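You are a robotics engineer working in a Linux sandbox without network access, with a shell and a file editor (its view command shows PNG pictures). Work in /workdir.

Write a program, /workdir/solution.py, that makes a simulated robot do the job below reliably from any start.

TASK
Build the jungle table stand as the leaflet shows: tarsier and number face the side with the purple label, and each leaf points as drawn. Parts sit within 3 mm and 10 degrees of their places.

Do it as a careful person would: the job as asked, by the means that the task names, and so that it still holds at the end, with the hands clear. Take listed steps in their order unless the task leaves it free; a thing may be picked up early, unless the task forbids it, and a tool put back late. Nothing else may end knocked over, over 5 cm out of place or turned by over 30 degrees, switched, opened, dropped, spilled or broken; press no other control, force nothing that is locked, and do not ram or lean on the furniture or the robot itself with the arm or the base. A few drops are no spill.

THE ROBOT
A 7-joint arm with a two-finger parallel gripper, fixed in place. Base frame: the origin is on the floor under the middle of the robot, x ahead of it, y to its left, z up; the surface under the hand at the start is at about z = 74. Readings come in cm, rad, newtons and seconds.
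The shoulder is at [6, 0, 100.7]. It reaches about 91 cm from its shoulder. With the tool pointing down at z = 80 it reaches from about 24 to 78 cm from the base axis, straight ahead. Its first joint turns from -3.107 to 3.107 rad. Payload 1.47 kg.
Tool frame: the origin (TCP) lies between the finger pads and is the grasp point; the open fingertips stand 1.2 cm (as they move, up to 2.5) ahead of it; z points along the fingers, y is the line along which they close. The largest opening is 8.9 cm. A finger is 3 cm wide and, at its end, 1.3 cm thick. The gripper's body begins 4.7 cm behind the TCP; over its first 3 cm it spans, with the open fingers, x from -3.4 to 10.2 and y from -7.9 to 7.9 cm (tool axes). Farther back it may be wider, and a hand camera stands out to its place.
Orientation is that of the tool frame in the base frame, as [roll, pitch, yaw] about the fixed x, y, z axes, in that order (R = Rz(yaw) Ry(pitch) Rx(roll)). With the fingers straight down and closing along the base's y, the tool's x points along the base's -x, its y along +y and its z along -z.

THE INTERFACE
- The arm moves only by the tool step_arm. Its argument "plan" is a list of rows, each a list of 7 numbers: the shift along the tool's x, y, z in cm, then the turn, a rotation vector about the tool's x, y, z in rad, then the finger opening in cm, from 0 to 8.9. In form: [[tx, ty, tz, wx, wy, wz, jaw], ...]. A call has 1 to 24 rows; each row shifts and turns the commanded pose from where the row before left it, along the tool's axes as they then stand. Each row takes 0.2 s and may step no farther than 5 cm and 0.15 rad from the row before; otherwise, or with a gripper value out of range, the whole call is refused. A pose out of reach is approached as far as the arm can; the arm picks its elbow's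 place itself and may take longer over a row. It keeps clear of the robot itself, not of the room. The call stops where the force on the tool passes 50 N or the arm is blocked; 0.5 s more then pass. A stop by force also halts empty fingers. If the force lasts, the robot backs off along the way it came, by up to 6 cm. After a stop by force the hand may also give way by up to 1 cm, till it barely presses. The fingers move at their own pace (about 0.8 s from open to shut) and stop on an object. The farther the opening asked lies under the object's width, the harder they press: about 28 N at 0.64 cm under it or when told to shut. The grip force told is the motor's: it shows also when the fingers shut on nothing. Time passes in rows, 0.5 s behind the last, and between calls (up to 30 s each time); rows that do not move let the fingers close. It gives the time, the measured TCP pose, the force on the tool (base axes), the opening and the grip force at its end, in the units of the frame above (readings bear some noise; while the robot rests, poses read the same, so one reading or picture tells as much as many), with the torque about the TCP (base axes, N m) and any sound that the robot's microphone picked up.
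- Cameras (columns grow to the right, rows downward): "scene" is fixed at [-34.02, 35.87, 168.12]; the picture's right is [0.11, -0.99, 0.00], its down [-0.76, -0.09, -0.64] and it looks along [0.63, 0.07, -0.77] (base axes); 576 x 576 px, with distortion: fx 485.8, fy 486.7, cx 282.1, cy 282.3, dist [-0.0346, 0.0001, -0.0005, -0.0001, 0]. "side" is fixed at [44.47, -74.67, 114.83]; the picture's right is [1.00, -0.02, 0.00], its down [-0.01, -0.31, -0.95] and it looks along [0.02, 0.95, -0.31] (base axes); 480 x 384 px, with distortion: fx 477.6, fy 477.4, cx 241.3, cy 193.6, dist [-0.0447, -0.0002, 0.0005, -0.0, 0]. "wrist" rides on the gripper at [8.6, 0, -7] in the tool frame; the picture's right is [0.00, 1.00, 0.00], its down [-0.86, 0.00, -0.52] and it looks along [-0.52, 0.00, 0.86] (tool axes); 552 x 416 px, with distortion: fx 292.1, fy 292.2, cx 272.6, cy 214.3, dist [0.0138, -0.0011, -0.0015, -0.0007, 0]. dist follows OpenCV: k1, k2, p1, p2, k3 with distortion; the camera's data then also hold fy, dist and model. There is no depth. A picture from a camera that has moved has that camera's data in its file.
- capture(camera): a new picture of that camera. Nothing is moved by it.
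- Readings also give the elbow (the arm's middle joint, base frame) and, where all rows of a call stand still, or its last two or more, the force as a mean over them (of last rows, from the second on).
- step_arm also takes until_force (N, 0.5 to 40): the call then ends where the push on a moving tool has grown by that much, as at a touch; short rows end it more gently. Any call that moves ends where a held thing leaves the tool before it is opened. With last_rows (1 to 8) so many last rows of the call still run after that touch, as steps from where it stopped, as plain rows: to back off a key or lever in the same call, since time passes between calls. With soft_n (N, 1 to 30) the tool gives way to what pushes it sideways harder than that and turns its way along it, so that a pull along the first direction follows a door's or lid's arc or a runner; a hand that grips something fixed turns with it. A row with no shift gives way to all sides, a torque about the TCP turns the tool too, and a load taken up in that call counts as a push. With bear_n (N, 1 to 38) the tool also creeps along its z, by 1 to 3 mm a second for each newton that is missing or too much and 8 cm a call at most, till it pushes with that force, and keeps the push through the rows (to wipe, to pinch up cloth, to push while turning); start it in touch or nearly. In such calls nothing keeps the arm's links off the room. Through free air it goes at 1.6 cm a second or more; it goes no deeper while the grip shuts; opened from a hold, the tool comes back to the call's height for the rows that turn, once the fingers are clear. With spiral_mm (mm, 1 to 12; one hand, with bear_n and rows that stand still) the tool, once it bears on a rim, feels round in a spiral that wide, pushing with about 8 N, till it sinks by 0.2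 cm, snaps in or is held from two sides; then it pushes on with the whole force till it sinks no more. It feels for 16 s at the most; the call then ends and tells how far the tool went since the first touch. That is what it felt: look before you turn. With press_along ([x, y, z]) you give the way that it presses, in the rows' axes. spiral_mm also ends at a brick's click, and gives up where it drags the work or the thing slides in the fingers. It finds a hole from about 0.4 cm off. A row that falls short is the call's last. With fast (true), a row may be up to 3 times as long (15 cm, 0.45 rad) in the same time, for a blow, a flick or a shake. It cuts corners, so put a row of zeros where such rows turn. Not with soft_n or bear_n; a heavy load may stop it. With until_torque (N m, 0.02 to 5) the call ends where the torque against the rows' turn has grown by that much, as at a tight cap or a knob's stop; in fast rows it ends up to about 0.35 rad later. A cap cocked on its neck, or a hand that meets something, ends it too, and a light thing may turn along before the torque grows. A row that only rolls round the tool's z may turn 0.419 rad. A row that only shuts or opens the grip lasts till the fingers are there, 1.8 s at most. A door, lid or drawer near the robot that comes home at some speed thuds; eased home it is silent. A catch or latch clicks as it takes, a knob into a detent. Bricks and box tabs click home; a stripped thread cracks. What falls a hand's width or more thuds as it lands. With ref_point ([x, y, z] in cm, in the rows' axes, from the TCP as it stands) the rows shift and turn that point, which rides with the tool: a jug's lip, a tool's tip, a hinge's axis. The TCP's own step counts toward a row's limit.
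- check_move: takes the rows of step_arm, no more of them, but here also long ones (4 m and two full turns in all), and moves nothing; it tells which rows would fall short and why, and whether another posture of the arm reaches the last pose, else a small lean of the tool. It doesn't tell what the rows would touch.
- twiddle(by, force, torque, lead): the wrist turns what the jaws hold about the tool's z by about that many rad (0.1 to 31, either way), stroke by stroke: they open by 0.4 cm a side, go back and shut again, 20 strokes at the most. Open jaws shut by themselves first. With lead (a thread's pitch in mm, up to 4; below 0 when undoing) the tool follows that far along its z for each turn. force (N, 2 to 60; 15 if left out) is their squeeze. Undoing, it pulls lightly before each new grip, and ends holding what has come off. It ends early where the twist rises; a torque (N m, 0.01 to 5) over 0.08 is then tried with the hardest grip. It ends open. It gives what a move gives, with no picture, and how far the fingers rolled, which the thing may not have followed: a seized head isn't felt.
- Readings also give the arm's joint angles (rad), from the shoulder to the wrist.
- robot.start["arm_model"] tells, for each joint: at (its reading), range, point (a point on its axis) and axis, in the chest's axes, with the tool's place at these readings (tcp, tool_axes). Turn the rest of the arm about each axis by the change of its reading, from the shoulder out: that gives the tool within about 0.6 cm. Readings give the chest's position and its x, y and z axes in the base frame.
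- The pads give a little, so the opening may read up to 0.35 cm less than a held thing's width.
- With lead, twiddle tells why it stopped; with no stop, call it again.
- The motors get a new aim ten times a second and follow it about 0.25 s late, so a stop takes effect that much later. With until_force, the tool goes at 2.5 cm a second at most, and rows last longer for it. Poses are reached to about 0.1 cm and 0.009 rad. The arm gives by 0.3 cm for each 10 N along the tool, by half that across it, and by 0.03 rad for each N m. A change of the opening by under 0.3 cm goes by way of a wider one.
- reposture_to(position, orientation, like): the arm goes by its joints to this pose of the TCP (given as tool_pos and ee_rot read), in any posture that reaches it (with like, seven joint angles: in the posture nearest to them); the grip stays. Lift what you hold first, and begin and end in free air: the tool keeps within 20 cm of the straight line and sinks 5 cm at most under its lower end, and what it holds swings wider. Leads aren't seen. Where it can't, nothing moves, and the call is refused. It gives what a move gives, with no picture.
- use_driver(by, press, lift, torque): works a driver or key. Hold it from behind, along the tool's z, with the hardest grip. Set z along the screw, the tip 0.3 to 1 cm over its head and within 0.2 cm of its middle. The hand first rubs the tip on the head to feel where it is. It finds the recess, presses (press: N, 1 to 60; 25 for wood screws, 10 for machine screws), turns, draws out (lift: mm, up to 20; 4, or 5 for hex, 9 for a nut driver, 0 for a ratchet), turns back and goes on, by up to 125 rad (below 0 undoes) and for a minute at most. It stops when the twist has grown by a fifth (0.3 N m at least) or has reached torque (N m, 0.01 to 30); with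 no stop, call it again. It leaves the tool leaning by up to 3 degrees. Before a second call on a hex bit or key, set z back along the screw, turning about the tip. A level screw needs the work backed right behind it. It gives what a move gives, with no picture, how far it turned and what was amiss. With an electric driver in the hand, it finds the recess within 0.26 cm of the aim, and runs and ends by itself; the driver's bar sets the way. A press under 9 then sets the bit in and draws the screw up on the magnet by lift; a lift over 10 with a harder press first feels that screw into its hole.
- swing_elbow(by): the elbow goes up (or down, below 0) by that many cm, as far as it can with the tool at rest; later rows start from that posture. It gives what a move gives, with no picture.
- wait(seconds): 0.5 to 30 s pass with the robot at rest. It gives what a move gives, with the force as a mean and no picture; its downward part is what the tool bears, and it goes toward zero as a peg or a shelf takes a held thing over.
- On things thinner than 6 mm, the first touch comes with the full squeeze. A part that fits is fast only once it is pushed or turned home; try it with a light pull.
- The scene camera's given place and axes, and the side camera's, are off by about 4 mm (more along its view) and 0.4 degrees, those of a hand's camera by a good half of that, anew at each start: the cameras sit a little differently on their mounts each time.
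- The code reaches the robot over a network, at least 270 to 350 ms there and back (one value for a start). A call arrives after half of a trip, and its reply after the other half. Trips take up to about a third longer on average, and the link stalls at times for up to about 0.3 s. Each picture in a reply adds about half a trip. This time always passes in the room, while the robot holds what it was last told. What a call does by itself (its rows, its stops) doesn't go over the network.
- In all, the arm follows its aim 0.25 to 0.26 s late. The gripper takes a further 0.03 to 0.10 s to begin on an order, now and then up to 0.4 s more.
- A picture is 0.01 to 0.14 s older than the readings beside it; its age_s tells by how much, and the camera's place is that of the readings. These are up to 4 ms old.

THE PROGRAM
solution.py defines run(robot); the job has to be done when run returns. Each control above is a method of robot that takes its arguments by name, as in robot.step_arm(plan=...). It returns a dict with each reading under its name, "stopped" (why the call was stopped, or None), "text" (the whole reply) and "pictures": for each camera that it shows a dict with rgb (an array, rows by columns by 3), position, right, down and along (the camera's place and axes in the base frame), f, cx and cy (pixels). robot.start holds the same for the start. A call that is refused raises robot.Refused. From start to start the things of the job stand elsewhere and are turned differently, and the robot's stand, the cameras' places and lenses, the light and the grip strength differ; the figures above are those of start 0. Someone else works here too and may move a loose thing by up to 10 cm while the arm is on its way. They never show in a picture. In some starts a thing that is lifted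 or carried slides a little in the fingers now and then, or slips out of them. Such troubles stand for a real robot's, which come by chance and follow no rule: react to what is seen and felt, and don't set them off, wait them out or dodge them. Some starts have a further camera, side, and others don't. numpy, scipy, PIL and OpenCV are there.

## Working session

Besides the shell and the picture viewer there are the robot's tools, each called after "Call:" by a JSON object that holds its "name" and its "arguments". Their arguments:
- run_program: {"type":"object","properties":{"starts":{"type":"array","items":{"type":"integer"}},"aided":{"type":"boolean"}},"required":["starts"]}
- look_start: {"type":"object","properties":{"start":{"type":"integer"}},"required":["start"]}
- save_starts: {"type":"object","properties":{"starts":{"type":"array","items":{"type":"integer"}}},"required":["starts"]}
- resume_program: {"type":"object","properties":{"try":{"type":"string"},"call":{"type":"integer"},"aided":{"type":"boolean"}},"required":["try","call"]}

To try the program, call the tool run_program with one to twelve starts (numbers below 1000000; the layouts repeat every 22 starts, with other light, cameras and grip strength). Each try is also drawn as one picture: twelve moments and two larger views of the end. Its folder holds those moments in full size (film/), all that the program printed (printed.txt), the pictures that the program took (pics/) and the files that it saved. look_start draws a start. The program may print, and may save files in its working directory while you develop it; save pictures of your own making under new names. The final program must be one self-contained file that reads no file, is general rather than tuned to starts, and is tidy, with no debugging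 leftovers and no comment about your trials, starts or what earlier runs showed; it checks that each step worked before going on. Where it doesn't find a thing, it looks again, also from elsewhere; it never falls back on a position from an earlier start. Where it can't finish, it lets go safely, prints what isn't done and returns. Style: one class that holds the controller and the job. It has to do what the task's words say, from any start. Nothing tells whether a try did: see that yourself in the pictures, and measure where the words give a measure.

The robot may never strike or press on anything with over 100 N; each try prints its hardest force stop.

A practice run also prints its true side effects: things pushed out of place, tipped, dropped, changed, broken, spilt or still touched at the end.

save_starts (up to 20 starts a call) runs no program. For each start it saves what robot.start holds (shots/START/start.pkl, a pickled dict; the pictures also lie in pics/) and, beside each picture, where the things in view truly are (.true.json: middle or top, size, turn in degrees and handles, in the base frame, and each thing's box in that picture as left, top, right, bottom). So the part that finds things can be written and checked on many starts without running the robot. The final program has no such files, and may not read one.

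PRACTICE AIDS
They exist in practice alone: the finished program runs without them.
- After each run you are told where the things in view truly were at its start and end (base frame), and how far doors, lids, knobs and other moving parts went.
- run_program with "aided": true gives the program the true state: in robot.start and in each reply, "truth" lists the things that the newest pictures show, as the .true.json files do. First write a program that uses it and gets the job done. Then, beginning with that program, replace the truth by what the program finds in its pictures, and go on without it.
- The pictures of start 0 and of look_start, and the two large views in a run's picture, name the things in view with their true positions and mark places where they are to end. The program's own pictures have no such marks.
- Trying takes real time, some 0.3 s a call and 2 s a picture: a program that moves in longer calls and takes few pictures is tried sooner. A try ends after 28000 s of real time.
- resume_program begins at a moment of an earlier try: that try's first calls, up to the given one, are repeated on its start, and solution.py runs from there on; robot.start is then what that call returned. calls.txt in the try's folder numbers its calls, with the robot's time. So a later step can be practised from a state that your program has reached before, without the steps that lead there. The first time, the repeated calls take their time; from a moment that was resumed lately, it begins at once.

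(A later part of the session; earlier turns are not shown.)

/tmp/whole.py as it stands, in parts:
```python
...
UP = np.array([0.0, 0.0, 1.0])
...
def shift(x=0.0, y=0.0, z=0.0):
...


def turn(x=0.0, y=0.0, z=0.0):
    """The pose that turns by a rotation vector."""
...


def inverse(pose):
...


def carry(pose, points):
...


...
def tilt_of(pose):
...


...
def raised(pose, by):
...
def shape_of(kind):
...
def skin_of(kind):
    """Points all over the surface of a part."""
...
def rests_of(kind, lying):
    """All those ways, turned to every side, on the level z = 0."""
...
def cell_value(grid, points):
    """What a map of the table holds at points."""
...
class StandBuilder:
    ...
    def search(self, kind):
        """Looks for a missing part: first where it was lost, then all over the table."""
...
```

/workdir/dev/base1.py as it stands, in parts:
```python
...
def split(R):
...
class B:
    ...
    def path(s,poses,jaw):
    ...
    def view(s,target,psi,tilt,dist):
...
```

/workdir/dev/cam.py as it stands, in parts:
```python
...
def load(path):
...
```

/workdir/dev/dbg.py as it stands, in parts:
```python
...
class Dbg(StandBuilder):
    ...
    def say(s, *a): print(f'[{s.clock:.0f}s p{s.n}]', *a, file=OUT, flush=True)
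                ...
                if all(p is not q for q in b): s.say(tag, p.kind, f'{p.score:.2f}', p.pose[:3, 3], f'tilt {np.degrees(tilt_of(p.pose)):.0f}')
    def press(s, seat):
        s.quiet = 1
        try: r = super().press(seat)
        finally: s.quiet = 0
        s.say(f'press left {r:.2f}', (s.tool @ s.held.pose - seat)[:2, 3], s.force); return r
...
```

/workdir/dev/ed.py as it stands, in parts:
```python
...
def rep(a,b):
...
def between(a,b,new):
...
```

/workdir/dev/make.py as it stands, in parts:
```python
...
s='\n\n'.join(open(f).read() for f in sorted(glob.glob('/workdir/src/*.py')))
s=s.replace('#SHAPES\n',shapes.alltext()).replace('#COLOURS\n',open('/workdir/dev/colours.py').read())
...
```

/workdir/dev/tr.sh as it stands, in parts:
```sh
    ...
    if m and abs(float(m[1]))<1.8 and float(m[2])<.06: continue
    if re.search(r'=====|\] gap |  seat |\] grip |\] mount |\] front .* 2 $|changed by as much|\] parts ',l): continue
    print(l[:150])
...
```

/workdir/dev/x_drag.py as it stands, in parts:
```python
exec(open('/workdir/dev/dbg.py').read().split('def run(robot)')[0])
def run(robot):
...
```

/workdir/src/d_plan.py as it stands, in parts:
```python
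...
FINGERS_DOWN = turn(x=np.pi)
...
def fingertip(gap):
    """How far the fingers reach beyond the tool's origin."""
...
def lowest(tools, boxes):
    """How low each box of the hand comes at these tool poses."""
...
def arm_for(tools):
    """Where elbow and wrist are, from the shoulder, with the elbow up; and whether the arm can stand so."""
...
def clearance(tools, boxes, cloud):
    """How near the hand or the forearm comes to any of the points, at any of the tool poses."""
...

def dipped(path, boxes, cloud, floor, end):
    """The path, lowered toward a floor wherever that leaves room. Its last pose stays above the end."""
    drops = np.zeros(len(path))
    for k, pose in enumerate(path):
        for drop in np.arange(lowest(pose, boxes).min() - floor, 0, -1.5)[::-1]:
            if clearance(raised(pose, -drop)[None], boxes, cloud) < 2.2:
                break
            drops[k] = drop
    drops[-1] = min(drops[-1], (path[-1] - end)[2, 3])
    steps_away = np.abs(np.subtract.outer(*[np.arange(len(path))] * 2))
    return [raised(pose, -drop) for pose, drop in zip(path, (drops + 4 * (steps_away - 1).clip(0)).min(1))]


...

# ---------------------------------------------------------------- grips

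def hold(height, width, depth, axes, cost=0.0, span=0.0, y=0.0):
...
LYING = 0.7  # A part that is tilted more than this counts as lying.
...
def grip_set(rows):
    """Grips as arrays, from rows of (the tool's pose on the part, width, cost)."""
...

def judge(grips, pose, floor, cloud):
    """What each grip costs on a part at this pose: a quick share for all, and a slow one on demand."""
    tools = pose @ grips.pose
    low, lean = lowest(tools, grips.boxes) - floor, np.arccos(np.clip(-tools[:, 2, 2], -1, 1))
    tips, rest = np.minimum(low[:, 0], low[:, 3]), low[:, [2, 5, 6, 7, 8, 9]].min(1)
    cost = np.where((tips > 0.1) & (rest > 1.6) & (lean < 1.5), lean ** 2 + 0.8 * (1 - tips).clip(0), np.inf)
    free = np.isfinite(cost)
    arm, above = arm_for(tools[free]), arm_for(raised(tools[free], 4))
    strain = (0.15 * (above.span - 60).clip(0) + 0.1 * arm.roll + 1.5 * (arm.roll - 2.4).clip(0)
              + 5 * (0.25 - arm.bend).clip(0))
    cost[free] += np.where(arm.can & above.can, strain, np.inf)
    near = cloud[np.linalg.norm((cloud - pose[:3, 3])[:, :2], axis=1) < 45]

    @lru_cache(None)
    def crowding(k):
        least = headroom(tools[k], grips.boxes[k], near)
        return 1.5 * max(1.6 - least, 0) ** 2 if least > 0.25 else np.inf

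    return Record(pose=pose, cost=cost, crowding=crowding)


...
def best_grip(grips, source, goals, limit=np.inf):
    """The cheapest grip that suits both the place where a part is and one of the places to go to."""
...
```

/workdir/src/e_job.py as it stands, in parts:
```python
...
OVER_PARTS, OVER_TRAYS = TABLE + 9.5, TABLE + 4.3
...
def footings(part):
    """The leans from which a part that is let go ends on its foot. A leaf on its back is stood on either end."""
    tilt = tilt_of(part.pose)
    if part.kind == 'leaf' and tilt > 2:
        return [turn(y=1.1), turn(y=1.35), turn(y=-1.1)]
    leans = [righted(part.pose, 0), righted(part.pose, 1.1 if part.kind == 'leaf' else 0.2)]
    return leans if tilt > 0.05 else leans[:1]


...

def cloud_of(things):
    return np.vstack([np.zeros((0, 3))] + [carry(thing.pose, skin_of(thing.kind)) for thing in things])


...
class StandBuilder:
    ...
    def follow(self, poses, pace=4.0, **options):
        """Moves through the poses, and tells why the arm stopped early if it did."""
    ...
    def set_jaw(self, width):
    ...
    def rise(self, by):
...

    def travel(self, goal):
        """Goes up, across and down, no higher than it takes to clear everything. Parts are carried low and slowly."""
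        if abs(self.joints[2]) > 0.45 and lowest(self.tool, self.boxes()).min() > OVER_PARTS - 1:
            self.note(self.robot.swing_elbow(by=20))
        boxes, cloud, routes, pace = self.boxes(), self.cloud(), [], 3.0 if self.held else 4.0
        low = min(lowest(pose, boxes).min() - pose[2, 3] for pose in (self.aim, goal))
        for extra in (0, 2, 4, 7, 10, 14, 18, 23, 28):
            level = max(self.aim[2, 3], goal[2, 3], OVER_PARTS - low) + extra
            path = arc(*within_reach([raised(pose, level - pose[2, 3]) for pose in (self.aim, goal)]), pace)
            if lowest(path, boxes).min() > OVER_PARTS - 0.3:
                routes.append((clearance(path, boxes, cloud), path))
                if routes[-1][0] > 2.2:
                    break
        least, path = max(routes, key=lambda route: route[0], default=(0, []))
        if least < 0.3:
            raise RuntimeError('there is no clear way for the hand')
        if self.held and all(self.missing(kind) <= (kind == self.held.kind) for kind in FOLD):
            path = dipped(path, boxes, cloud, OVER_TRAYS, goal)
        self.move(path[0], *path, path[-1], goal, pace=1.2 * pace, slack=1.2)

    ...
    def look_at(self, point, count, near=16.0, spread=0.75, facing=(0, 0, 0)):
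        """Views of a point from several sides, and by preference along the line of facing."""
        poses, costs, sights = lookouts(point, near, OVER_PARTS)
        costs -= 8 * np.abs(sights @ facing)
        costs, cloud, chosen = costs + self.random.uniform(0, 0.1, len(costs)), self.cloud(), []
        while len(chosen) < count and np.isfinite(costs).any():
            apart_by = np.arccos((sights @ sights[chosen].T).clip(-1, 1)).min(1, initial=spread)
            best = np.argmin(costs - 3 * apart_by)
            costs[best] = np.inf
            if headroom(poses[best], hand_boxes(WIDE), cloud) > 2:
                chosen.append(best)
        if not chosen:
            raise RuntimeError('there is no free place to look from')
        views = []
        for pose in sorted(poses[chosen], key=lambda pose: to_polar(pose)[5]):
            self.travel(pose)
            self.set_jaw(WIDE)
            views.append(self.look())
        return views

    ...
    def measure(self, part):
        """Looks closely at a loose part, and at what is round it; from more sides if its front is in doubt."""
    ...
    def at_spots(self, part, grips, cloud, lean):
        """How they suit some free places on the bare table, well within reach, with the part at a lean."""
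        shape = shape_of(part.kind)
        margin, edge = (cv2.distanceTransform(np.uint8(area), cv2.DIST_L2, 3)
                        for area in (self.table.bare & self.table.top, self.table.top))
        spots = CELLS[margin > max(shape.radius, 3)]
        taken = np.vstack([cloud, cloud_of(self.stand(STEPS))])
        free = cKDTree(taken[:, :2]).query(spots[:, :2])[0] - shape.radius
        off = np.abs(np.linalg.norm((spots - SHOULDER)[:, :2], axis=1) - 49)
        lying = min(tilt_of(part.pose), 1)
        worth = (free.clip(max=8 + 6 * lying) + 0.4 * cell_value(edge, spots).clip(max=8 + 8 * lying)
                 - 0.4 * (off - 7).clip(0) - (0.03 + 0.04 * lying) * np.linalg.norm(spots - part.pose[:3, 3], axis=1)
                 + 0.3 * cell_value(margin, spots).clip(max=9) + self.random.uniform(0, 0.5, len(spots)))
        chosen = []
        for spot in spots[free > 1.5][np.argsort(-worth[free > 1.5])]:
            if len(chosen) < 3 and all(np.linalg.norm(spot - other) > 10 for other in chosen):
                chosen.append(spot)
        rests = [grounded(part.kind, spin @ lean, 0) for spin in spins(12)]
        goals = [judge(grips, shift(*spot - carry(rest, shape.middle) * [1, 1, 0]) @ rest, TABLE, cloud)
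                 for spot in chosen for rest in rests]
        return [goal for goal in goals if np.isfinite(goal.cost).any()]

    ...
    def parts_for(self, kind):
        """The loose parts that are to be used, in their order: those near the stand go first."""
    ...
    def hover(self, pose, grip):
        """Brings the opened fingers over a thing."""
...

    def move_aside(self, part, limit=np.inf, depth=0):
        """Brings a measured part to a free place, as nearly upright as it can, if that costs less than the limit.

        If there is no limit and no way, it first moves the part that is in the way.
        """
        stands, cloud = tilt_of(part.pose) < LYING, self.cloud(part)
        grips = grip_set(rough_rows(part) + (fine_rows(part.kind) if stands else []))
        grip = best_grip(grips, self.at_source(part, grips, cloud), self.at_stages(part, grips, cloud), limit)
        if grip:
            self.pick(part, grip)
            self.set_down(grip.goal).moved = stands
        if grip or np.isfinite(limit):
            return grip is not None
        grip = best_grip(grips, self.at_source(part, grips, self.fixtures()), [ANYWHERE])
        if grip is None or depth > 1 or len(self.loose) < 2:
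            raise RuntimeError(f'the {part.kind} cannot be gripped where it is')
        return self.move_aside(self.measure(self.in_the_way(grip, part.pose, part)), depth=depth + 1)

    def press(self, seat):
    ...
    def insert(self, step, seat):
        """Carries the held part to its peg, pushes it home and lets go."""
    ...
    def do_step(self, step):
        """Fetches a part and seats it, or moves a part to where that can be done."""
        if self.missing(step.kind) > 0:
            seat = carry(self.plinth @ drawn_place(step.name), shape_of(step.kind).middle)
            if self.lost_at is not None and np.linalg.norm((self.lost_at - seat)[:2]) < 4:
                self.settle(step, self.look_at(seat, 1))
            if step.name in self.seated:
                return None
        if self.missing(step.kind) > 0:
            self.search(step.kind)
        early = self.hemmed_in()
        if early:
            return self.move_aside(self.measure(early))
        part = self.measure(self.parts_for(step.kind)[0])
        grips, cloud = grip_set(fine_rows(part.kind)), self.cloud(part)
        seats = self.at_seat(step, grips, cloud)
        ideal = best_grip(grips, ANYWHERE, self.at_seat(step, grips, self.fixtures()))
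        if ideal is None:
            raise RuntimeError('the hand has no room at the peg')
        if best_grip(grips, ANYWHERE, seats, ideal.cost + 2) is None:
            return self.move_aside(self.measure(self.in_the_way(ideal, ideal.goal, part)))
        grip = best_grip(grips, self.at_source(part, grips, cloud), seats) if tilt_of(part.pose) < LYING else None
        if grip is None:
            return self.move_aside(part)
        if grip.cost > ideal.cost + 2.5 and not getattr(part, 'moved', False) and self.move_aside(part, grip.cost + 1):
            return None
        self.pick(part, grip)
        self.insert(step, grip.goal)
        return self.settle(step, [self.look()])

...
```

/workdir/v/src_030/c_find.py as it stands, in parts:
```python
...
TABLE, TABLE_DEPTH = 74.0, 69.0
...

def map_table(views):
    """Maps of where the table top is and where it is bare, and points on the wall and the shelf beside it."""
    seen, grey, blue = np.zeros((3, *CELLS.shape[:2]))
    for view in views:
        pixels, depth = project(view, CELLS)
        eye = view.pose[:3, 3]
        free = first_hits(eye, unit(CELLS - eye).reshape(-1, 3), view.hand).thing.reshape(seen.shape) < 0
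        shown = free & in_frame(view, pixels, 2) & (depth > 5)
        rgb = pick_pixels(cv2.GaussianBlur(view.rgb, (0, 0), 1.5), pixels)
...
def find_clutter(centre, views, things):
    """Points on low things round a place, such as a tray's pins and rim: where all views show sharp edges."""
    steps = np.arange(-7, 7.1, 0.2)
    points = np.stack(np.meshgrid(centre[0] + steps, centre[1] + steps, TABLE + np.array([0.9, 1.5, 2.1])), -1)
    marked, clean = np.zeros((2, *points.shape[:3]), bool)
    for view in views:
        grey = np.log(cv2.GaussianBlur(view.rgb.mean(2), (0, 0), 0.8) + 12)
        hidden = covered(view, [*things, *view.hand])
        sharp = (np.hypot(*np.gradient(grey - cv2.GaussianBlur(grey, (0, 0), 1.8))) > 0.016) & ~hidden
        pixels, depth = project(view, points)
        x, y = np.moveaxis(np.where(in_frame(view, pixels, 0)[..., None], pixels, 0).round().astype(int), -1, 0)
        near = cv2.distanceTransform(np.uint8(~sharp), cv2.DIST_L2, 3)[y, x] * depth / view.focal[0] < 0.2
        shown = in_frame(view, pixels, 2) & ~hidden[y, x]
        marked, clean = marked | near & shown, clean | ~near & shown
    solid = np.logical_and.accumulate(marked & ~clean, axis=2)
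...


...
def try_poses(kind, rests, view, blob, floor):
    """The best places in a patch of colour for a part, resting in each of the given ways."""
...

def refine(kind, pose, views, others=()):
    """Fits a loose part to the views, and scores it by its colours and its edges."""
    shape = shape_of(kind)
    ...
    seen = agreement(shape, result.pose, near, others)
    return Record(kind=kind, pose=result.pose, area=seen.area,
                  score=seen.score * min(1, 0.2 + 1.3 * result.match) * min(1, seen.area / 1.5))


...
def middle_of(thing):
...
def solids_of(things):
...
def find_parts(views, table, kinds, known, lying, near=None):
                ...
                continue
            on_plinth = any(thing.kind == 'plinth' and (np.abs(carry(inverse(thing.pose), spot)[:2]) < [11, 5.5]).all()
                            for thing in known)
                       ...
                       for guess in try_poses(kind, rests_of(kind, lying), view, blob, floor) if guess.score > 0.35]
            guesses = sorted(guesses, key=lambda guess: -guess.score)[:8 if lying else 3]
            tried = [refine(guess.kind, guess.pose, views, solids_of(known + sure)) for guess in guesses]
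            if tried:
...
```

```bash
cd /workdir && cat dev/show.py dev/shows.py; for f in runs/031_start*/trace.txt; do python3 - $f <<'P'
import sys,re
L=open(sys.argv[1]).read().split('\n')
for i,l in enumerate(L):
    if 'has left' in l:
        g=[j for j in range(i) if '] grip ' in L[j]][-1]; m=[j for j in range(i) if '] measured ' in L[j]][-1]
        sd=[x for x in L[g:i] if 'set down' in x]
        print(sys.argv[1][14:17],L[m].split()[3],re.search(r'tilt \d+',L[m])[0],L[g][L[g].index('grip')+5:L[g].index(' q ')],L[g+1].split()[3],'->',sd[0].split()[-1] if sd else 'seat', 'held' if any('] held' in x for x in L[g:i]) else '', int(l[1:l.index('s')])-int(L[g+1][1:L[g+1].index('s')]),'s')
P
done; echo; for f in runs/031_start*/trace.txt; do python3 - $f <<'P'
import sys,re
L=open(sys.argv[1]).read().split('\n')
for i,l in enumerate(L):
    m=re.search(r'set down .* tilt (\d+)',l)
    if m and 'leaf' in ' '.join(L[i-5:i-2]) and int(m[1])>40:
        g=[j for j in range(i) if '] grip ' in L[j]][-1]
        n=[x for x in L[i:i+14] if re.search('measured|!!',x)][0]
        print(sys.argv[1][14:17],L[g][L[g].index('grip')+5:L[g].index(' q ')],l[l.index('set'):],'=>',n[n.index(']')+2:][:66],'THUD'*any('thud' in x for x in L[i:i+5]))
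P
done
```

```text
from lib import *
def loadlog(run):
    d=pickle.load(open(f'/workdir/runs/{run}/log.pkl','rb')); V={}
    for l in d['log']:
        v=Record(rgb=cv2.imdecode(l['jpg'],1).astype(np.float32)/np.float32(d['log'][-1]['white']),pose=l['pose'],likeness=None,focal=l['focal'],centre=l['centre'],lens=l['lens'],tool=l['tool'],l=l)
        v.hand=[(finger_shape(round(l['gap'],1)),l['tool'])]; V[l['n']]=v
    return V,d
def overlay(v,items,scale=1.0,crop=None):
    im=gain(v.rgb,min(3,215/np.percentile(v.rgb.max(2),90)))
    x0,y0,x1,y1=crop or (0,0,552,416)
    im=cv2.resize(im[y0:y1,x0:x1],None,fx=scale,fy=scale,interpolation=cv2.INTER_CUBIC)
    for i,(sh,pose) in enumerate(items):
        if not in_sight(sh,pose,v): continue
        l=outline(sh,pose,v,items[:i]+items[i+1:])
        for u in (project(v,carry(pose,l.local))[0]-[x0,y0]+.5)*scale-.5: cv2.circle(im,(int(round(u[0]*8)),int(round(u[1]*8))),5,(0,255,255),-1,cv2.LINE_AA,3)
    cv2.putText(im,str(v.l['n']),(4,18),0,.6,(255,255,0),2)
    return im
def items_of(v):
    it=[(shape_of(k),p) for k,p in v.l['things']]
    if v.l['held']: it.append((shape_of(v.l['held'][0]),v.tool@v.l['held'][1]))
    return it
if __name__=='__main__':
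    V,d=loadlog(sys.argv[1]); ns=eval(sys.argv[2]); mode=sys.argv[3] if len(sys.argv)>3 else 'c'
    kw=dict(scale=1.8,crop=(156,110,396,380)) if 'c' in mode else {}
    sheet([overlay(V[n],[] if 'n' in mode else items_of(V[n]),**kw) for n in ns],min(len(ns),3),'/workdir/v/a.jpg')
from show import *
ims=[]
for spec in sys.argv[2:]:
    run,ns=spec.split(':'); V,d=loadlog(run)
    for n in ns.split(','):
        v=V[int(n)]; m=sys.argv[1]
        ims.append(overlay(v,[] if 'n' in m else items_of(v),**(dict(scale=1.8,crop=(156,80,396,320)) if 'c' in m else {})))
sheet(ims,min(len(ims),3),'/workdir/v/a.jpg')
211 body tilt 0 w1.00 cost 0.17 [ 0.   -0.    6.79] pitch 0 1.0 -> seat  8 s
211 leaf tilt 21 w2.70 cost 5.20 [-0.27 -0.    3.12] pitch 20 2.66 -> 0  7 s
211 leaf tilt 0 w2.70 cost 2.56 [-0.   -0.    2.63] pitch 0 2.68 -> 0  8 s
213 head tilt 0 w0.60 cost 0.20 [-0.  -0.   6.6] pitch 0 0.6 -> seat  9 s
215 ear tilt 1 w2.06 cost 5.89 [ 0.04 -1.05  2.92] pitch 10 2.1 -> seat  2 s
215 cane tilt 0 w1.00 cost 1.25 [0.   0.   7.84] pitch 0 1.0 -> seat  6 s
216 flower tilt 0 w2.80 cost 0.45 [0.   0.   3.67] pitch 0 2.77 -> seat  8 s
216 head tilt 1 w0.60 cost 0.77 [0.  0.  6.6] pitch 0 0.6 -> seat  8 s
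216 cane tilt 90 w2.34 cost 7.81 [ 0.35 -1.73  3.07] pitch 60 2.46 -> 11  8 s
217 leaf tilt 170 w2.68 cost 27.05 [ 0.05 -0.21 -2.21] pitch 158 2.66 -> 77  6 s
217 leaf tilt 22 w2.70 cost 8.40 [-0.7  -0.25  2.79] pitch 10 stopped -> seat  8 s
217 leaf tilt 170 w3.67 cost 19.72 [ 4.36  0.1  -0.83] pitch 140 3.69 -> 63  6 s
217 cane tilt 0 w1.00 cost 1.02 [-0.27  0.    8.01] pitch 10 1.03 -> seat  12 s
218 body tilt 0 w1.00 cost 0.11 [-0.    0.    6.79] pitch 0 0.99 -> seat  3 s
218 body tilt 0 w1.00 cost 0.02 [-0.    0.    6.79] pitch 0 1.01 -> seat  7 s
218 leaf tilt 21 w2.70 cost 4.84 [-0.39  0.    2.84] pitch 10 2.65 -> seat  3 s
218 leaf tilt 170 w3.67 cost 13.50 [ 4.35  0.1  -0.82] pitch 140 3.73 -> 63  12 s
218 leaf tilt 167 w2.75 cost 12.64 [ 0.1   0.13 -1.67] pitch 162 2.77 -> 77  9 s

210 w1.19 cost 6.23 [0.9 2.6 0.6] pitch 90 set down [ 67.79 -13.32  75.2 ] tilt 63 => measured leaf 0.87 [19.04 58.7  74.54] yaw -45 tilt 0 loose 7 clut 
215 w3.67 cost 14.50 [ 4.53 -0.1  -0.53] pitch 136 set down [ 37.21 -39.88  75.2 ] tilt 63 => measured leaf 0.81 [ 36.5  -40.21  74.5 ] yaw -150 tilt 22 loose 7 
216 w2.67 cost 15.10 [-0.02 -0.01 -1.72] pitch 160 set down [ 65.96 -13.79  81.14] tilt 77 => !! back leaf the leaf is not where it was THUD
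217 w2.68 cost 27.05 [ 0.05 -0.21 -2.21] pitch 158 set down [37.96 39.21 81.14] tilt 77 => !! left leaf the leaf has left the fingers 
217 w2.67 cost 19.04 [-0.23 -0.   -1.78] pitch 156 set down [38.21 43.04 81.14] tilt 77 => measured leaf 0.85 [34.35 40.21 74.54] yaw 20 tilt 22 loose 8 clut 
217 w3.73 cost 27.74 [ 5.15 -0.01 -0.46] pitch 170 set down [38.96 38.7  75.49] tilt 170 => measured leaf 0.80 [38.95 38.77 75.4 ] yaw -133 tilt 170 loose 7 c 
217 w3.67 cost 19.72 [ 4.36  0.1  -0.83] pitch 140 set down [77.12 23.21 75.2 ] tilt 63 => !! right leaf the leaf has left the fingers 
217 w3.68 cost 19.99 [ 4.34 -0.02 -0.82] pitch 140 set down [79.12 27.21 75.2 ] tilt 63 => measured leaf 0.83 [78.68 26.81 74.51] yaw -121 tilt 21 loose 7 cl 
218 w3.67 cost 13.50 [ 4.35  0.1  -0.82] pitch 140 set down [71.12 -5.79 75.2 ] tilt 63 => !! back leaf the leaf has left the fingers 
218 w2.75 cost 12.64 [ 0.1   0.13 -1.67] pitch 162 set down [ 61.96 -15.79  81.14] tilt 77 => !! back leaf the leaf has left the fingers 
218 w3.68 cost 13.53 [ 4.34  0.09 -0.81] pitch 140 set down [ 63.   -14.25  75.2 ] tilt 63 => measured leaf 0.69 [ 62.83 -13.81  74.26] yaw 87 tilt 12 loose 4 c 
219 w1.18 cost 5.97 [-0.42  2.46  0.59] pitch 90 set down [ 43.75 -51.83  75.2 ] tilt 63 => measured leaf 0.62 [ 44.05 -51.42  74.56] yaw -58 tilt 22 loose 7  
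219 w2.68 cost 20.18 [ 0.11 -0.01 -1.6 ] pitch 179 set down [ 37.25 -10.4   75.42] tilt 169 => measured leaf 0.93 [ 37.35 -10.43  75.35] yaw -74 tilt 169 loose 4 
219 w2.67 cost 10.21 [-0.   -0.   -1.72] pitch 161 set down [ 37.   -14.93  81.14] tilt 77 => measured leaf 0.81 [ 38.51 -12.22  74.5 ] yaw -122 tilt 21 loose 4 
```

```bash
cd /workdir/dev && OMP_NUM_THREADS=1 python3 shows.py n 031_start216:209,213 031_start212:165,166,167 031_start210:120; grep -n -m1 -B12 -A30 "cannot be gripped" ../runs/031_start210/trace.txt | grep -v ===== | cut -c1-150
```

```text
225-[1396s p133] load -0.1 0.051
226-[1401s p133] SOUND ['heard: thud']
227-[1401s p133] DROP ear 0 [44.34 28.06 91.9 ]
228-[1401s p133] !! right ear the ear was dropped for practice
229-[1422s p136] inspected False m0.76
231-[1432s p137] check [-0.02  0.   -0.33] [-0.1  0.2 -3. ] m0.17 False False
232-[1440s p139] check [-0.02  0.02 -0.01] [-0.1 -0.1 -3.2] m0.14 False False
233-[1449s p141] new ear 0.59 [46.56 24.78 76.27] tilt 127
234-[1487s p145] front 0.00 4 
235-[1487s p145] measured ear 0.59 [46.03 26.56 75.5 ] yaw 36 tilt 98 loose 11 clutter 45
236-[1487s p145] aside ear inf 0
237:[1487s p145] !! right ear the ear cannot be gripped where it is
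239-[1552s p149] front 0.00 4 
240-[1552s p149] measured ear 0.56 [46.14 26.39 75.49] yaw -144 tilt 98 loose 11 clutter 53
241-[1552s p149] aside ear inf 0
242-[1552s p149] !! right ear the ear cannot be gripped where it is
244-[1607s p153] front 0.01 4 turned
245-[1607s p153] measured ear 0.59 [46.05 26.33 75.55] yaw 38 tilt 95 loose 11 clutter 103
246-[1607s p153] aside ear inf 0
247-[1607s p153] !! right ear the ear cannot be gripped where it is
249-[1676s p157] front 0.00 4 
250-[1676s p157] measured ear 0.59 [46.75 26.47 76.13] yaw 44 tilt 135 loose 11 clutter 53
251-[1676s p157] aside ear inf 0
252-[1676s p157] !! right ear the ear cannot be gripped where it is
254-[1743s p161] front 0.05 4 turned
255-[1743s p161] measured ear 0.59 [46.3  26.07 76.22] yaw -131 tilt 119 loose 11 clutter 95
256-[1743s p161] aside ear inf 0
257-[1743s p161] !! right ear the ear cannot be gripped where it is
259-[1788s p163] front 0.32 2 
260-[1788s p163] measured ear 0.54 [47.03 26.01 76.82] yaw 21 tilt 92 loose 11 clutter 231
261-[1788s p163] aside ear inf 0
262-[1788s p163] !! right ear the ear cannot be gripped where it is
264-[1854s p167] front 0.00 4 
265-[1854s p167] measured ear 0.59 [48.32 27.34 75.5 ] yaw 9 tilt 97 loose 11 clutter 38
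266-[1854s p167] aside ear inf 0
267-[1854s p167] !! right ear the ear cannot be gripped where it is
```

View /workdir/v/a.jpg

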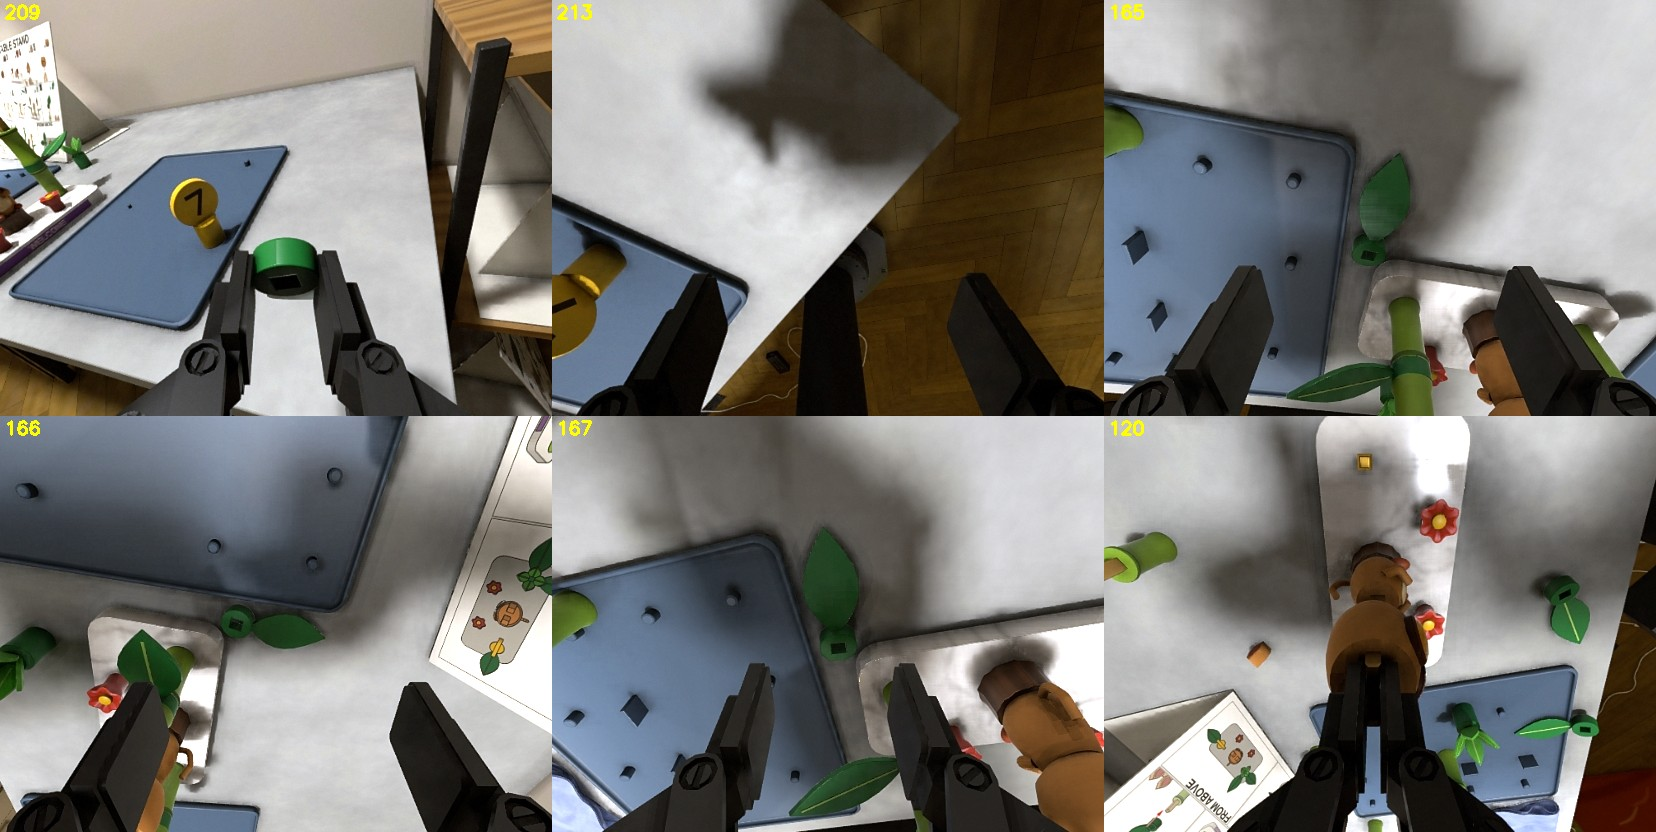

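```bash
cd /workdir/dev && grep -n -A3 -B6 "DROP leaf 0 .* 9[34]\.\|DROP cane 0 .* 8[67]\." ../runs/031_start214/trace.txt | grep -E "measured|DROP|SOUND" | cut -c1-120; sed -n 268,310p ../runs/031_start210/trace.txt | grep -E "measured|grip w|!!|new|gone|set down" | cut -c1-130; OMP_NUM_THREADS=1 python3 - <<'P'
from show import *
for run,pts in (('031_start214',None),('031_start213',None)):
    d=pickle.load(open(f'/workdir/runs/{run}/log.pkl','rb')); t=d['table']; edge=cv2.distanceTransform(np.uint8(t.top),cv2.DIST_L2,3)
    import re
    for l in open(f'/workdir/runs/{run}/trace.txt'):
        m=re.search(r'DROP (\w+) 0 \[(.*?)\]',l) or re.search(r'(left the tool).*\[([-\d., ]+)\]$',l)
        if m: p=np.array(m[2].replace(',',' ').split(),float); print(run,m[1],p,cell_value(edge,p))
    del d
P
OMP_NUM_THREADS=1 python3 shows.py c 031_start210:142,143,144,145,162,163
```

```text
208-[1163s p127] measured leaf 0.87 [38.61 19.46 74.53] yaw 24 tilt 22 loose 8 clutter 422
212:[1184s p128] DROP leaf 0 [42.12 15.9  93.88]
214-[1185s p128] SOUND ['heard: thud']
275-[1778s p221] measured cane 0.86 [32.34 45.51 74.03] yaw -34 tilt 0 loose 4 clutter 1567
279-[1796s p222] SOUND ['heard: thud']
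280:[1796s p222] DROP cane 0 [32.4  45.39 87.01]
[1910s p171] measured ear 0.58 [48.73 27.37 75.5 ] yaw 1 tilt 96 loose 11 clutter 105
[1910s p171] !! right ear the ear cannot be gripped where it is
[1966s p175] measured ear 0.57 [48.82 27.68 75.54] yaw 6 tilt 96 loose 11 clutter 39
[1966s p175] !! right ear the ear cannot be gripped where it is
[2010s p177] measured ear 0.56 [47.25 25.65 77.47] yaw 29 tilt 102 loose 11 clutter 151
[2010s p177] grip w3.03 cost 21.83 [-2.02 -0.25  0.99] pitch 101 q [ 0.24  0.32  0.38  1.83 -0.14  1.01  0.1 ]
[2052s p178] set down [ 65.64 -15.29  75.26] tilt 102
[2079s p181] measured ear 0.89 [ 65.41 -15.42  75.26] yaw 116 tilt 100 loose 11 clutter 596
[2079s p181] grip w1.29 cost 7.98 [-2.01 -0.04  2.72] pitch 40 q [-0.24  0.65  0.01  1.41 -0.01  1.08  0.01]
[2114s p182] set down [ 66.96 -16.29  74.13] tilt 11
[2137s p185] measured ear 0.87 [ 66.96 -16.33  74.01] yaw 87 tilt 2 loose 11 clutter 370
[2137s p185] grip w1.25 cost 2.82 [-1.1 -0.   3.3] pitch 0 q [-0.62  0.73  0.53  1.44 -0.39  1.08 -1.33]
[2162s p186] set down [ 65.   -10.02  74.  ] tilt 0
[2182s p189] measured ear 0.87 [ 64.89 -10.07  74.  ] yaw 177 tilt 1 loose 11 clutter 411
031_start214 flower [52.6  -0.19 83.81] 22.92
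031_start214 body [ 63.39 -18.48  78.45] 29.605
031_start214 cane [41.13 12.27 78.29] 11.46
031_start214 leaf [42.12 15.9  93.88] 12.415
031_start214 leaf [61.12 16.28 86.9 ] 15.603
031_start214 cane [32.4  45.39 87.01] 2.865
031_start213 flower [45.66 23.44 79.85] 20.125202
031_start213 head [58.99 18.8  79.58] 25.602406
031_start213 left the tool [49.67 22.32 86.42] 21.494503
```

View /workdir/v/a.jpg

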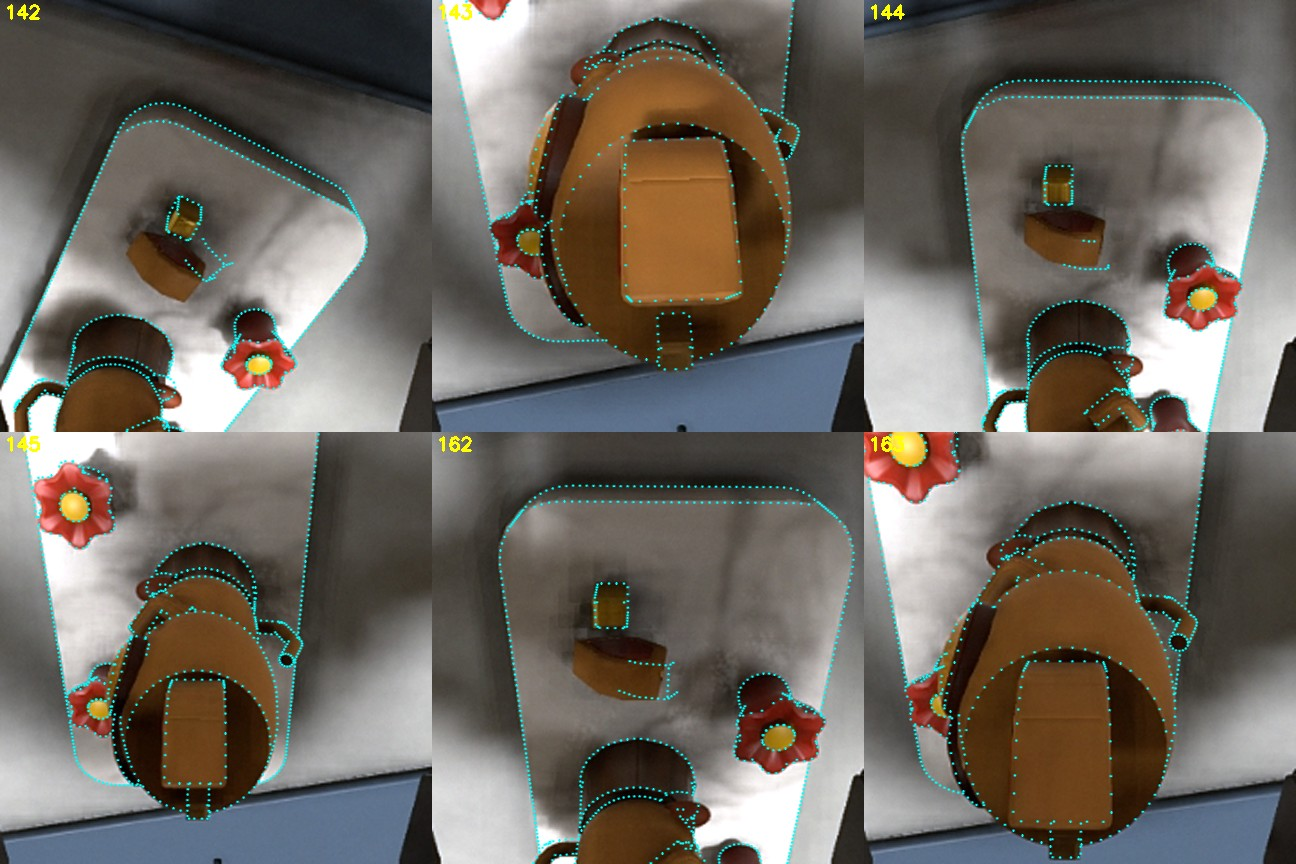

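```bash
cd /workdir && cat > dev/slips.py <<'P'
import sys,re,glob,collections
import numpy as np
N=collections.Counter(); Lo=collections.Counter(); S=collections.defaultdict(list); starts=0; ss=0
for f in sorted(sum([glob.glob(f'/workdir/runs/{r}/trace.txt') for r in sys.argv[1:]],[])):
    L=open(f).read().split('\n'); G=[i for i,l in enumerate(L) if '] grip ' in l]; rec=[]
    for g,e in zip(G,G[1:]+[len(L)]):
        m=[j for j in range(g) if '] measured ' in L[j]][-1]; k=L[m].split()[3]; seg=L[g:e]
        if any('DROP' in x or 'met some' in x or 'did not close' in x for x in seg[:7]): continue
        w=float(re.search(r'w(\S+)',L[g])[1]); lying=int(re.search(r'tilt (\d+)',L[m])[1])>40
        key=k+('*' if lying else f'{w:.0f}')
        lost=any('has left' in x for x in seg)
        h=[re.search(r'held \[(.*?)\] \[.*?\] m(\S+) \| \[(.*?)\] \[.*?\] m(\S+)',x) for x in seg]; h=[x for x in h if x]
        z=0
        if h:
            a,b=[np.array(h[0][i].split(),float) for i in (1,3)]; z=a[2]
            if float(h[0][4])>float(h[0][2])+.12 and np.abs(b).max()<3: z=b[2]
        rec.append((key,lost,z))
    starts+=1
    if any(l or z<-.25 for _,l,z in rec):
        ss+=1
        for k,l,z in rec:
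            N[k]+=1; Lo[k]+=l
            if z<-.2: S[k].append(round(-z,1))
print(starts,ss)
for k in sorted(N): print(k,N[k],'lost',Lo[k],'slides',[float(x) for x in S[k]])
P
python3 dev/slips.py '026*' '028*' '029*' '030*' '031*'
```

```text
51 27
body* 17 lost 1 slides []
body1 32 lost 7 slides []
body5 1 lost 0 slides []
cane* 16 lost 2 slides []
cane1 100 lost 5 slides [0.3, 0.3]
cane3 2 lost 0 slides []
crown* 2 lost 0 slides []
crown4 17 lost 0 slides []
ear* 24 lost 1 slides [0.3]
ear1 58 lost 3 slides [0.3, 0.2, 0.5]
ear2 5 lost 1 slides []
flower* 35 lost 3 slides [0.3]
flower3 65 lost 3 slides []
head* 32 lost 0 slides [0.3, 0.3]
head1 25 lost 3 slides [0.3]
head5 4 lost 0 slides []
head6 2 lost 0 slides [0.2]
leaf* 71 lost 5 slides []
leaf3 96 lost 13 slides [0.4]
leaf4 7 lost 1 slides []
sign1 21 lost 1 slides [1.0, 0.5]
sign5 1 lost 0 slides []
stump* 15 lost 1 slides []
stump1 29 lost 0 slides [0.5, 0.6]
```

```bash
cd /workdir && python3 - <<'P'
import sys; sys.path.insert(0,'dev')
from ed import *
load('src/c_find.py')
rep("""def map_table(views):""",'''def margins(area):
    """A map of how far each cell lies within an area."""
    return cv2.distanceTransform(np.uint8(area), cv2.DIST_L2, 3)


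def map_table(views):''')
rep("near = cv2.distanceTransform(np.uint8(~sharp), cv2.DIST_L2, 3)[y, x]","near = margins(~sharp)[y, x]")
rep("""def refine(kind, pose, views, others=()):""",'''def floor_under(point, solids):
    """About how high the surface is on which a part at this point rests."""
    on_plinth = any(shape is shape_of('plinth') and (np.abs(carry(inverse(pose), point)[:2]) < [10.8, 5.3]).all()
                    for shape, pose in solids)
    return TABLE + (2.2 if on_plinth else 0.25)


def refine(kind, pose, views, others=()):''')
rep("""    return Record(kind=kind, pose=result.pose, area=seen.area,
                  score=seen.score * min(1, 0.2 + 1.3 * result.match) * min(1, seen.area / 1.5))
""","""    middle = carry(result.pose, shape.middle)
    afloat = np.clip(middle[2] - floor_under(middle, others) + 1.3, 0.3, 1)
    return Record(kind=kind, pose=result.pose, area=seen.area,
                  score=seen.score * afloat * min(1, 0.2 + 1.3 * result.match) * min(1, seen.area / 1.5))
""")
between("            on_plinth = any(thing.kind == 'plinth'","            guesses = sorted(",'''            others = solids_of(known + sure)
            floors = {TABLE + 0.25, floor_under(spot, others)} if lying else {TABLE + 0.25}
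            guesses = [guess for kind, floor in product(family, floors)
                       if kind in kinds and blob.area > 0.22 * shape_of(kind).radius ** 2
                       for guess in try_poses(kind, rests_of(kind, lying), view, blob, floor)
                       if guess.score > 0.35 and floor_under(middle_of(guess), others) <= floor]
''')
rep("tried = [refine(guess.kind, guess.pose, views, solids_of(known + sure)) for guess in guesses]","tried = [refine(guess.kind, guess.pose, views, others) for guess in guesses]")
load('src/d_plan.py')
rep("""def dipped(path, boxes, cloud, floor, end):""",'''def bowed(path, share):
    """The path, bent to one side by a share of its length."""
    aside = share * np.cross(UP, (path[-1] - path[0])[:3, 3])
    return np.array([shift(*aside * np.sin(np.pi * k / (len(path) - 1))) @ pose for k, pose in enumerate(path)])


def dipped(path, boxes, cloud, floor, end):''')
rep("""    return [raised(pose, -drop) for pose, drop in zip(path, (drops + 4 * (steps_away - 1).clip(0)).min(1))]
""","""    return np.array([raised(pose, -drop) for pose, drop in zip(path, (drops + 4 * (steps_away - 1).clip(0)).min(1))])
""")
rep("""def judge(grips, pose, floor, cloud):""",'''def pressing_rows(part):
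    """The ways to set the closed fingertips on top of a part."""
    skin, middle, rows = carry(part.pose, skin_of(part.kind)), middle_of(part), []
    steps = np.linspace(-0.7, 0.7, 9) * shape_of(part.kind).radius
    for x, y, way in product(steps, steps, np.radians(range(0, 360, 30))):
        frame = shift(x, y) @ shift(*middle) @ turn(z=way) @ FINGERS_DOWN
        local = carry(inverse(frame), skin)
        under = local[(np.abs(local[:, :2]) < [1.55, 1.35]).all(1)]
        if len(under) > 12:
            touch = under[under[:, 2].argmin()]
            cost = touch[2] + 0.15 * np.hypot(x, y) + 0.5 * np.linalg.norm(touch[:2]) + 3
            rows.append((inverse(part.pose) @ frame @ shift(z=touch[2] - fingertip(0)), 0.0, cost))
    return rows


def judge(grips, pose, floor, cloud):''')
load('src/e_job.py')
rep("""ends on its foot. A leaf on its back is stood on either end.\"\"\"""","""ends on its foot. A leaf on its back is raised by its tip.\"\"\"""")
rep("return [turn(y=1.1), turn(y=1.35), turn(y=-1.1)]","return [turn(y=-1.1)]")
rep("""        margin, edge = (cv2.distanceTransform(np.uint8(area), cv2.DIST_L2, 3)
                        for area in (self.table.bare & self.table.top, self.table.top))
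""","""        margin, edge = margins(self.table.bare & self.table.top), margins(self.table.top)
""")
rep("""            path = dipped(path, boxes, cloud, OVER_TRAYS, goal)
""","""            path = self.gentlest(path, boxes, cloud, goal)
""")
rep("""    def travel(self, goal):""",'''    def gentlest(self, path, boxes, cloud, goal):
        """Of the ways near a clear path, the one that keeps the held part low and away from the table's edge."""
        routes, edge = [], margins(self.table.top)
        for share in (0, -0.2, 0.2, -0.4, 0.4):
            route = bowed(path, share)
            if share == 0 or arm_for(route[1:-1]).can.all() and clearance(route, boxes, cloud) > 2.2:
                route = dipped(route, boxes, cloud, OVER_TRAYS, goal)
                heights = (lowest(route, boxes)[:, -1] - TABLE).clip(1)
                risks = np.exp(-1.7 * cell_value(edge, route[:, :3, 3]) / heights) + 0.01 * heights + 0.05
                routes.append((risks.mean() * (1 + 2 * share ** 2), route))
        return min(routes, key=lambda route: route[0])[1]

    def travel(self, goal):''')
rep("""        costs -= 8 * np.abs(sights @ facing)
        costs, cloud, chosen = costs + self.random.uniform(0, 0.1, len(costs)), self.cloud(), []
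""","""        cloud, chosen = self.cloud(), []
        costs += 5 * screened(point, sights, cloud) - 8 * np.abs(sights @ facing) + self.random.uniform(0, 0.1, len(costs))
""")
load('src/d_plan.py')
rep("""# ---------------------------------------------------------------- grips
""",'''def screened(point, sights, cloud):
    """Whether something stands before a point, along each direction of view."""
    near = cloud[np.linalg.norm(cloud - point, axis=1) < 25] - point
    before = -sights @ near.T
    return ((before > 4.5) & ((near ** 2).sum(1) - before ** 2 < 1.2 ** 2)).any(1)


# ---------------------------------------------------------------- grips
''')
load('src/e_job.py')
rep("""    def move_aside(self, part, limit=np.inf, depth=0):""",'''    def drag(self, part):
        """Draws a flat part that the fingers cannot get round toward the open, with their closed tips on top of it."""
        grips, cloud, skin = grip_set(pressing_rows(part)), self.cloud(part), carry(part.pose, skin_of(part.kind))
        low = cKDTree(cloud[cloud[:, 2] < skin[:, 2].max() + 3, :2])
        pins, goals = cKDTree(self.clutter[:, :2]), []
        for way in self.random.uniform(0, 2 * np.pi, 24):
            step = 4 * np.array([np.cos(way), np.sin(way), 0])
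            swept = (skin + np.linspace(0.2, 1, 5)[:, None, None] * step)[..., :2]
            room = low.query(swept)[0].min(1).clip(max=4)
            if room.min() > 0.3 and cell_value(margins(self.table.top), swept[-1]).min() > 4:
                goals.append(judge(grips, shift(*step) @ part.pose, TABLE, cloud))
                goals[-1].cost += 4 - room[-1] + 10 * (pins.query(swept)[0] < 0.4).mean()
        grip = best_grip(grips, judge(grips, part.pose, TABLE, cloud), goals)
        self.failed.clear()
        if grip is None:
            raise RuntimeError(f'the {part.kind} cannot be got at where it is')
        self.hover(part.pose, grip)
        self.set_jaw(0.0)
        touch = part.pose @ grip.pose
        if self.follow([raised(touch, 1), raised(touch, -0.4)], pace=0.5, until_force=3) and self.tool[2, 3] < touch[2, 3] + 0.6:
            self.follow([self.aim] * 3 + [shift(*(grip.goal - part.pose)[:3, 3]) @ self.aim], pace=0.4, bear_n=4, soft_n=10)
            part.pose = grip.goal
        self.rise(6.5)

    def move_aside(self, part, limit=np.inf, depth=0):''')
rep("""        if grip is None or depth > 1 or len(self.loose) < 2:
            raise RuntimeError""","""        if grip is None or depth > 1 or len(self.loose) < 2:
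            if is_flat(part):
                return self.drag(part)
            raise RuntimeError""")
rep("""        part = self.measure(self.parts_for(step.kind)[0])
""","""        part = self.measure(self.parts_for(step.kind)[0])
        if len(self.failed) > 2 and is_flat(part):
            return self.drag(part)
""")
rep("""def cloud_of(things):""",'''def is_flat(part):
    return part.kind == 'leaf' or tilt_of(part.pose) > LYING


def cloud_of(things):''')
for f in ('dev/dbg.py','dev/dbgd.py'):
    load(f)
    rep("    def press(s, seat):","""    def drag(s, part):
        old = part.pose; s.say('drag', part.kind); super().drag(part); s.say('dragged', (part.pose - old)[:3, 3], s.tool[:3, 3])
    def gentlest(s, path, *a):
        r = super().gentlest(path, *a); s.say(f'route n{len(r)} bow {np.abs(r - path)[:, :2, 3].max():.0f} high {np.mean(lowest(r, a[0])[:, -1]) - TABLE:.0f}'); return r
    def press(s, seat):""")
load('dev/tr.sh'); rep("r'=====|","r'=====| route |")
P
grep -n "===== back leaf" runs/031_start212/trace.txt | head -4; cd dev; OMP_NUM_THREADS=1 python3 mock.py "[0,20,21]"|cut -c1-200; cd ..; python3 dev/make.py dbg 031_start212 656
```

```text
252:[1386s p156] ===== back leaf call 619
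262:[1446s p162] ===== back leaf call 642
269:[1491s p167] ===== back leaf call 656
275:[1517s p170] ===== back leaf call 666
The stand is built.
S0: 17/17 pics 88 rows 2884 cpu 39 | ear(w1.2 c2.9 L20>20) leaf(w2.7 c2.6 L10>10) cane(w1.0 c2.5 L20>20)
The stand is built.
S20: 17/17 pics 108 rows 3744 cpu 96 | *flower(w2.9 c3.8 L30>30) *flower(w2.8 c2.8 L30>30) *ear(w1.3 c3.6 L20>20) *leaf(w2.7 c3.1 L21>0) *leaf(w2.7 c5.6 L41>20)
  plinth now [ 63.3 -10.3  74. ] 133.0
The stand is built.
S21: 17/17 pics 104 rows 3695 cpu 66 | *head(w4.8 c2.0 L10>10) *ear(w2.1 c9.8 L20>59)t11 leaf(w2.7 c2.3 L6>10) *sign(w4.8 c3.5 L40>40)
2111 lines
```

Call:
{"name": "resume_program", "arguments": {"try": "031_start212", "call": 656, "aided": true}}

```text
start 212: the program ran to its end; ended at 2495 s after 354 calls; force stops 0; side effects: none; picture: runs/032_start212/film.png
truly, at the start (base frame, cm): marble plinth middle [45.9, -2.4, 75.8], turned -92.0 degrees; bamboo cane middle [46.8, 21.4, 78.4], turned 28.0 degrees; bamboo cane middle [60.9, -1.4, 77.9], turned 65.0 degrees; bamboo cane middle [60.0, 5.8, 77.9], turned -129.0 degrees; bamboo cane middle [59.1, 26.4, 78.4], turned 13.0 degrees; bamboo cane middle [43.6, 13.9, 78.4], turned 73.0 degrees; bamboo leaf middle [59.5, 38.3, 75.2], turned -91.0 degrees; bamboo leaf middle [42.0, 29.7, 75.9], turned -90.0 degrees; bamboo leaf middle [30.1, 18.6, 75.3], turned -109.0 degrees; leaf crown middle [35.1, 3.8, 77.1], turned 173.0 degrees; number sign middle [39.7, -40.0, 78.3], turned 39.0 degrees; tree stump middle [51.0, -34.4, 76.4], turned -43.0 degrees; tarsier body middle [31.6, -4.2, 76.8], turned -117.0 degrees; tarsier head middle [57.3, -25.7, 76.9], turned -178.0 degrees; tarsier ear middle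 [79.1, -21.7, 75.5], turned 157.0 degrees; tarsier ear middle [32.7, -11.8, 75.5], turned -108.0 degrees
truly, at the end (base frame, cm): marble plinth middle [45.9, -2.4, 75.8], turned -92.0 degrees; bamboo cane middle [47.7, -10.5, 80.1], turned -2.0 degrees; bamboo cane middle [70.4, 6.3, 75.3], turned 2.0 degrees; bamboo cane middle [34.5, 13.4, 75.8], turned -67.0 degrees; bamboo cane middle [59.3, 26.3, 78.4], turned 13.0 degrees; bamboo cane middle [43.0, 5.9, 77.6], turned 86.0 degrees; bamboo leaf middle [53.8, 3.2, 75.9], turned 16.0 degrees; bamboo leaf middle [56.6, 3.4, 74.6], turned -52.0 degrees; bamboo leaf middle [50.7, 11.6, 75.4], turned 33.0 degrees; leaf crown middle [35.1, 3.8, 77.1], turned 173.0 degrees; number sign middle [39.7, -40.0, 78.3], turned 39.0 degrees; tree stump middle [47.1, -2.4, 78.1], turned -2.0 degrees; tarsier body middle [47.6, -2.4, 81.4], turned -92.0 degrees; tarsier head middle [47.1, -2.5, 85.2], turned -92.0 degrees; tarsier ear middle [47.1, -3.9, 88.3], turned -92.0 degrees; tarsier ear middle [47.2, -1.0, 88.3], turned -92.0 degrees
back leaf: the fingers met something beside the leaf
Not done: back leaf, top left cane, sign, crown
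END 13 2495.0 79 cpu 259 wall 1097
```

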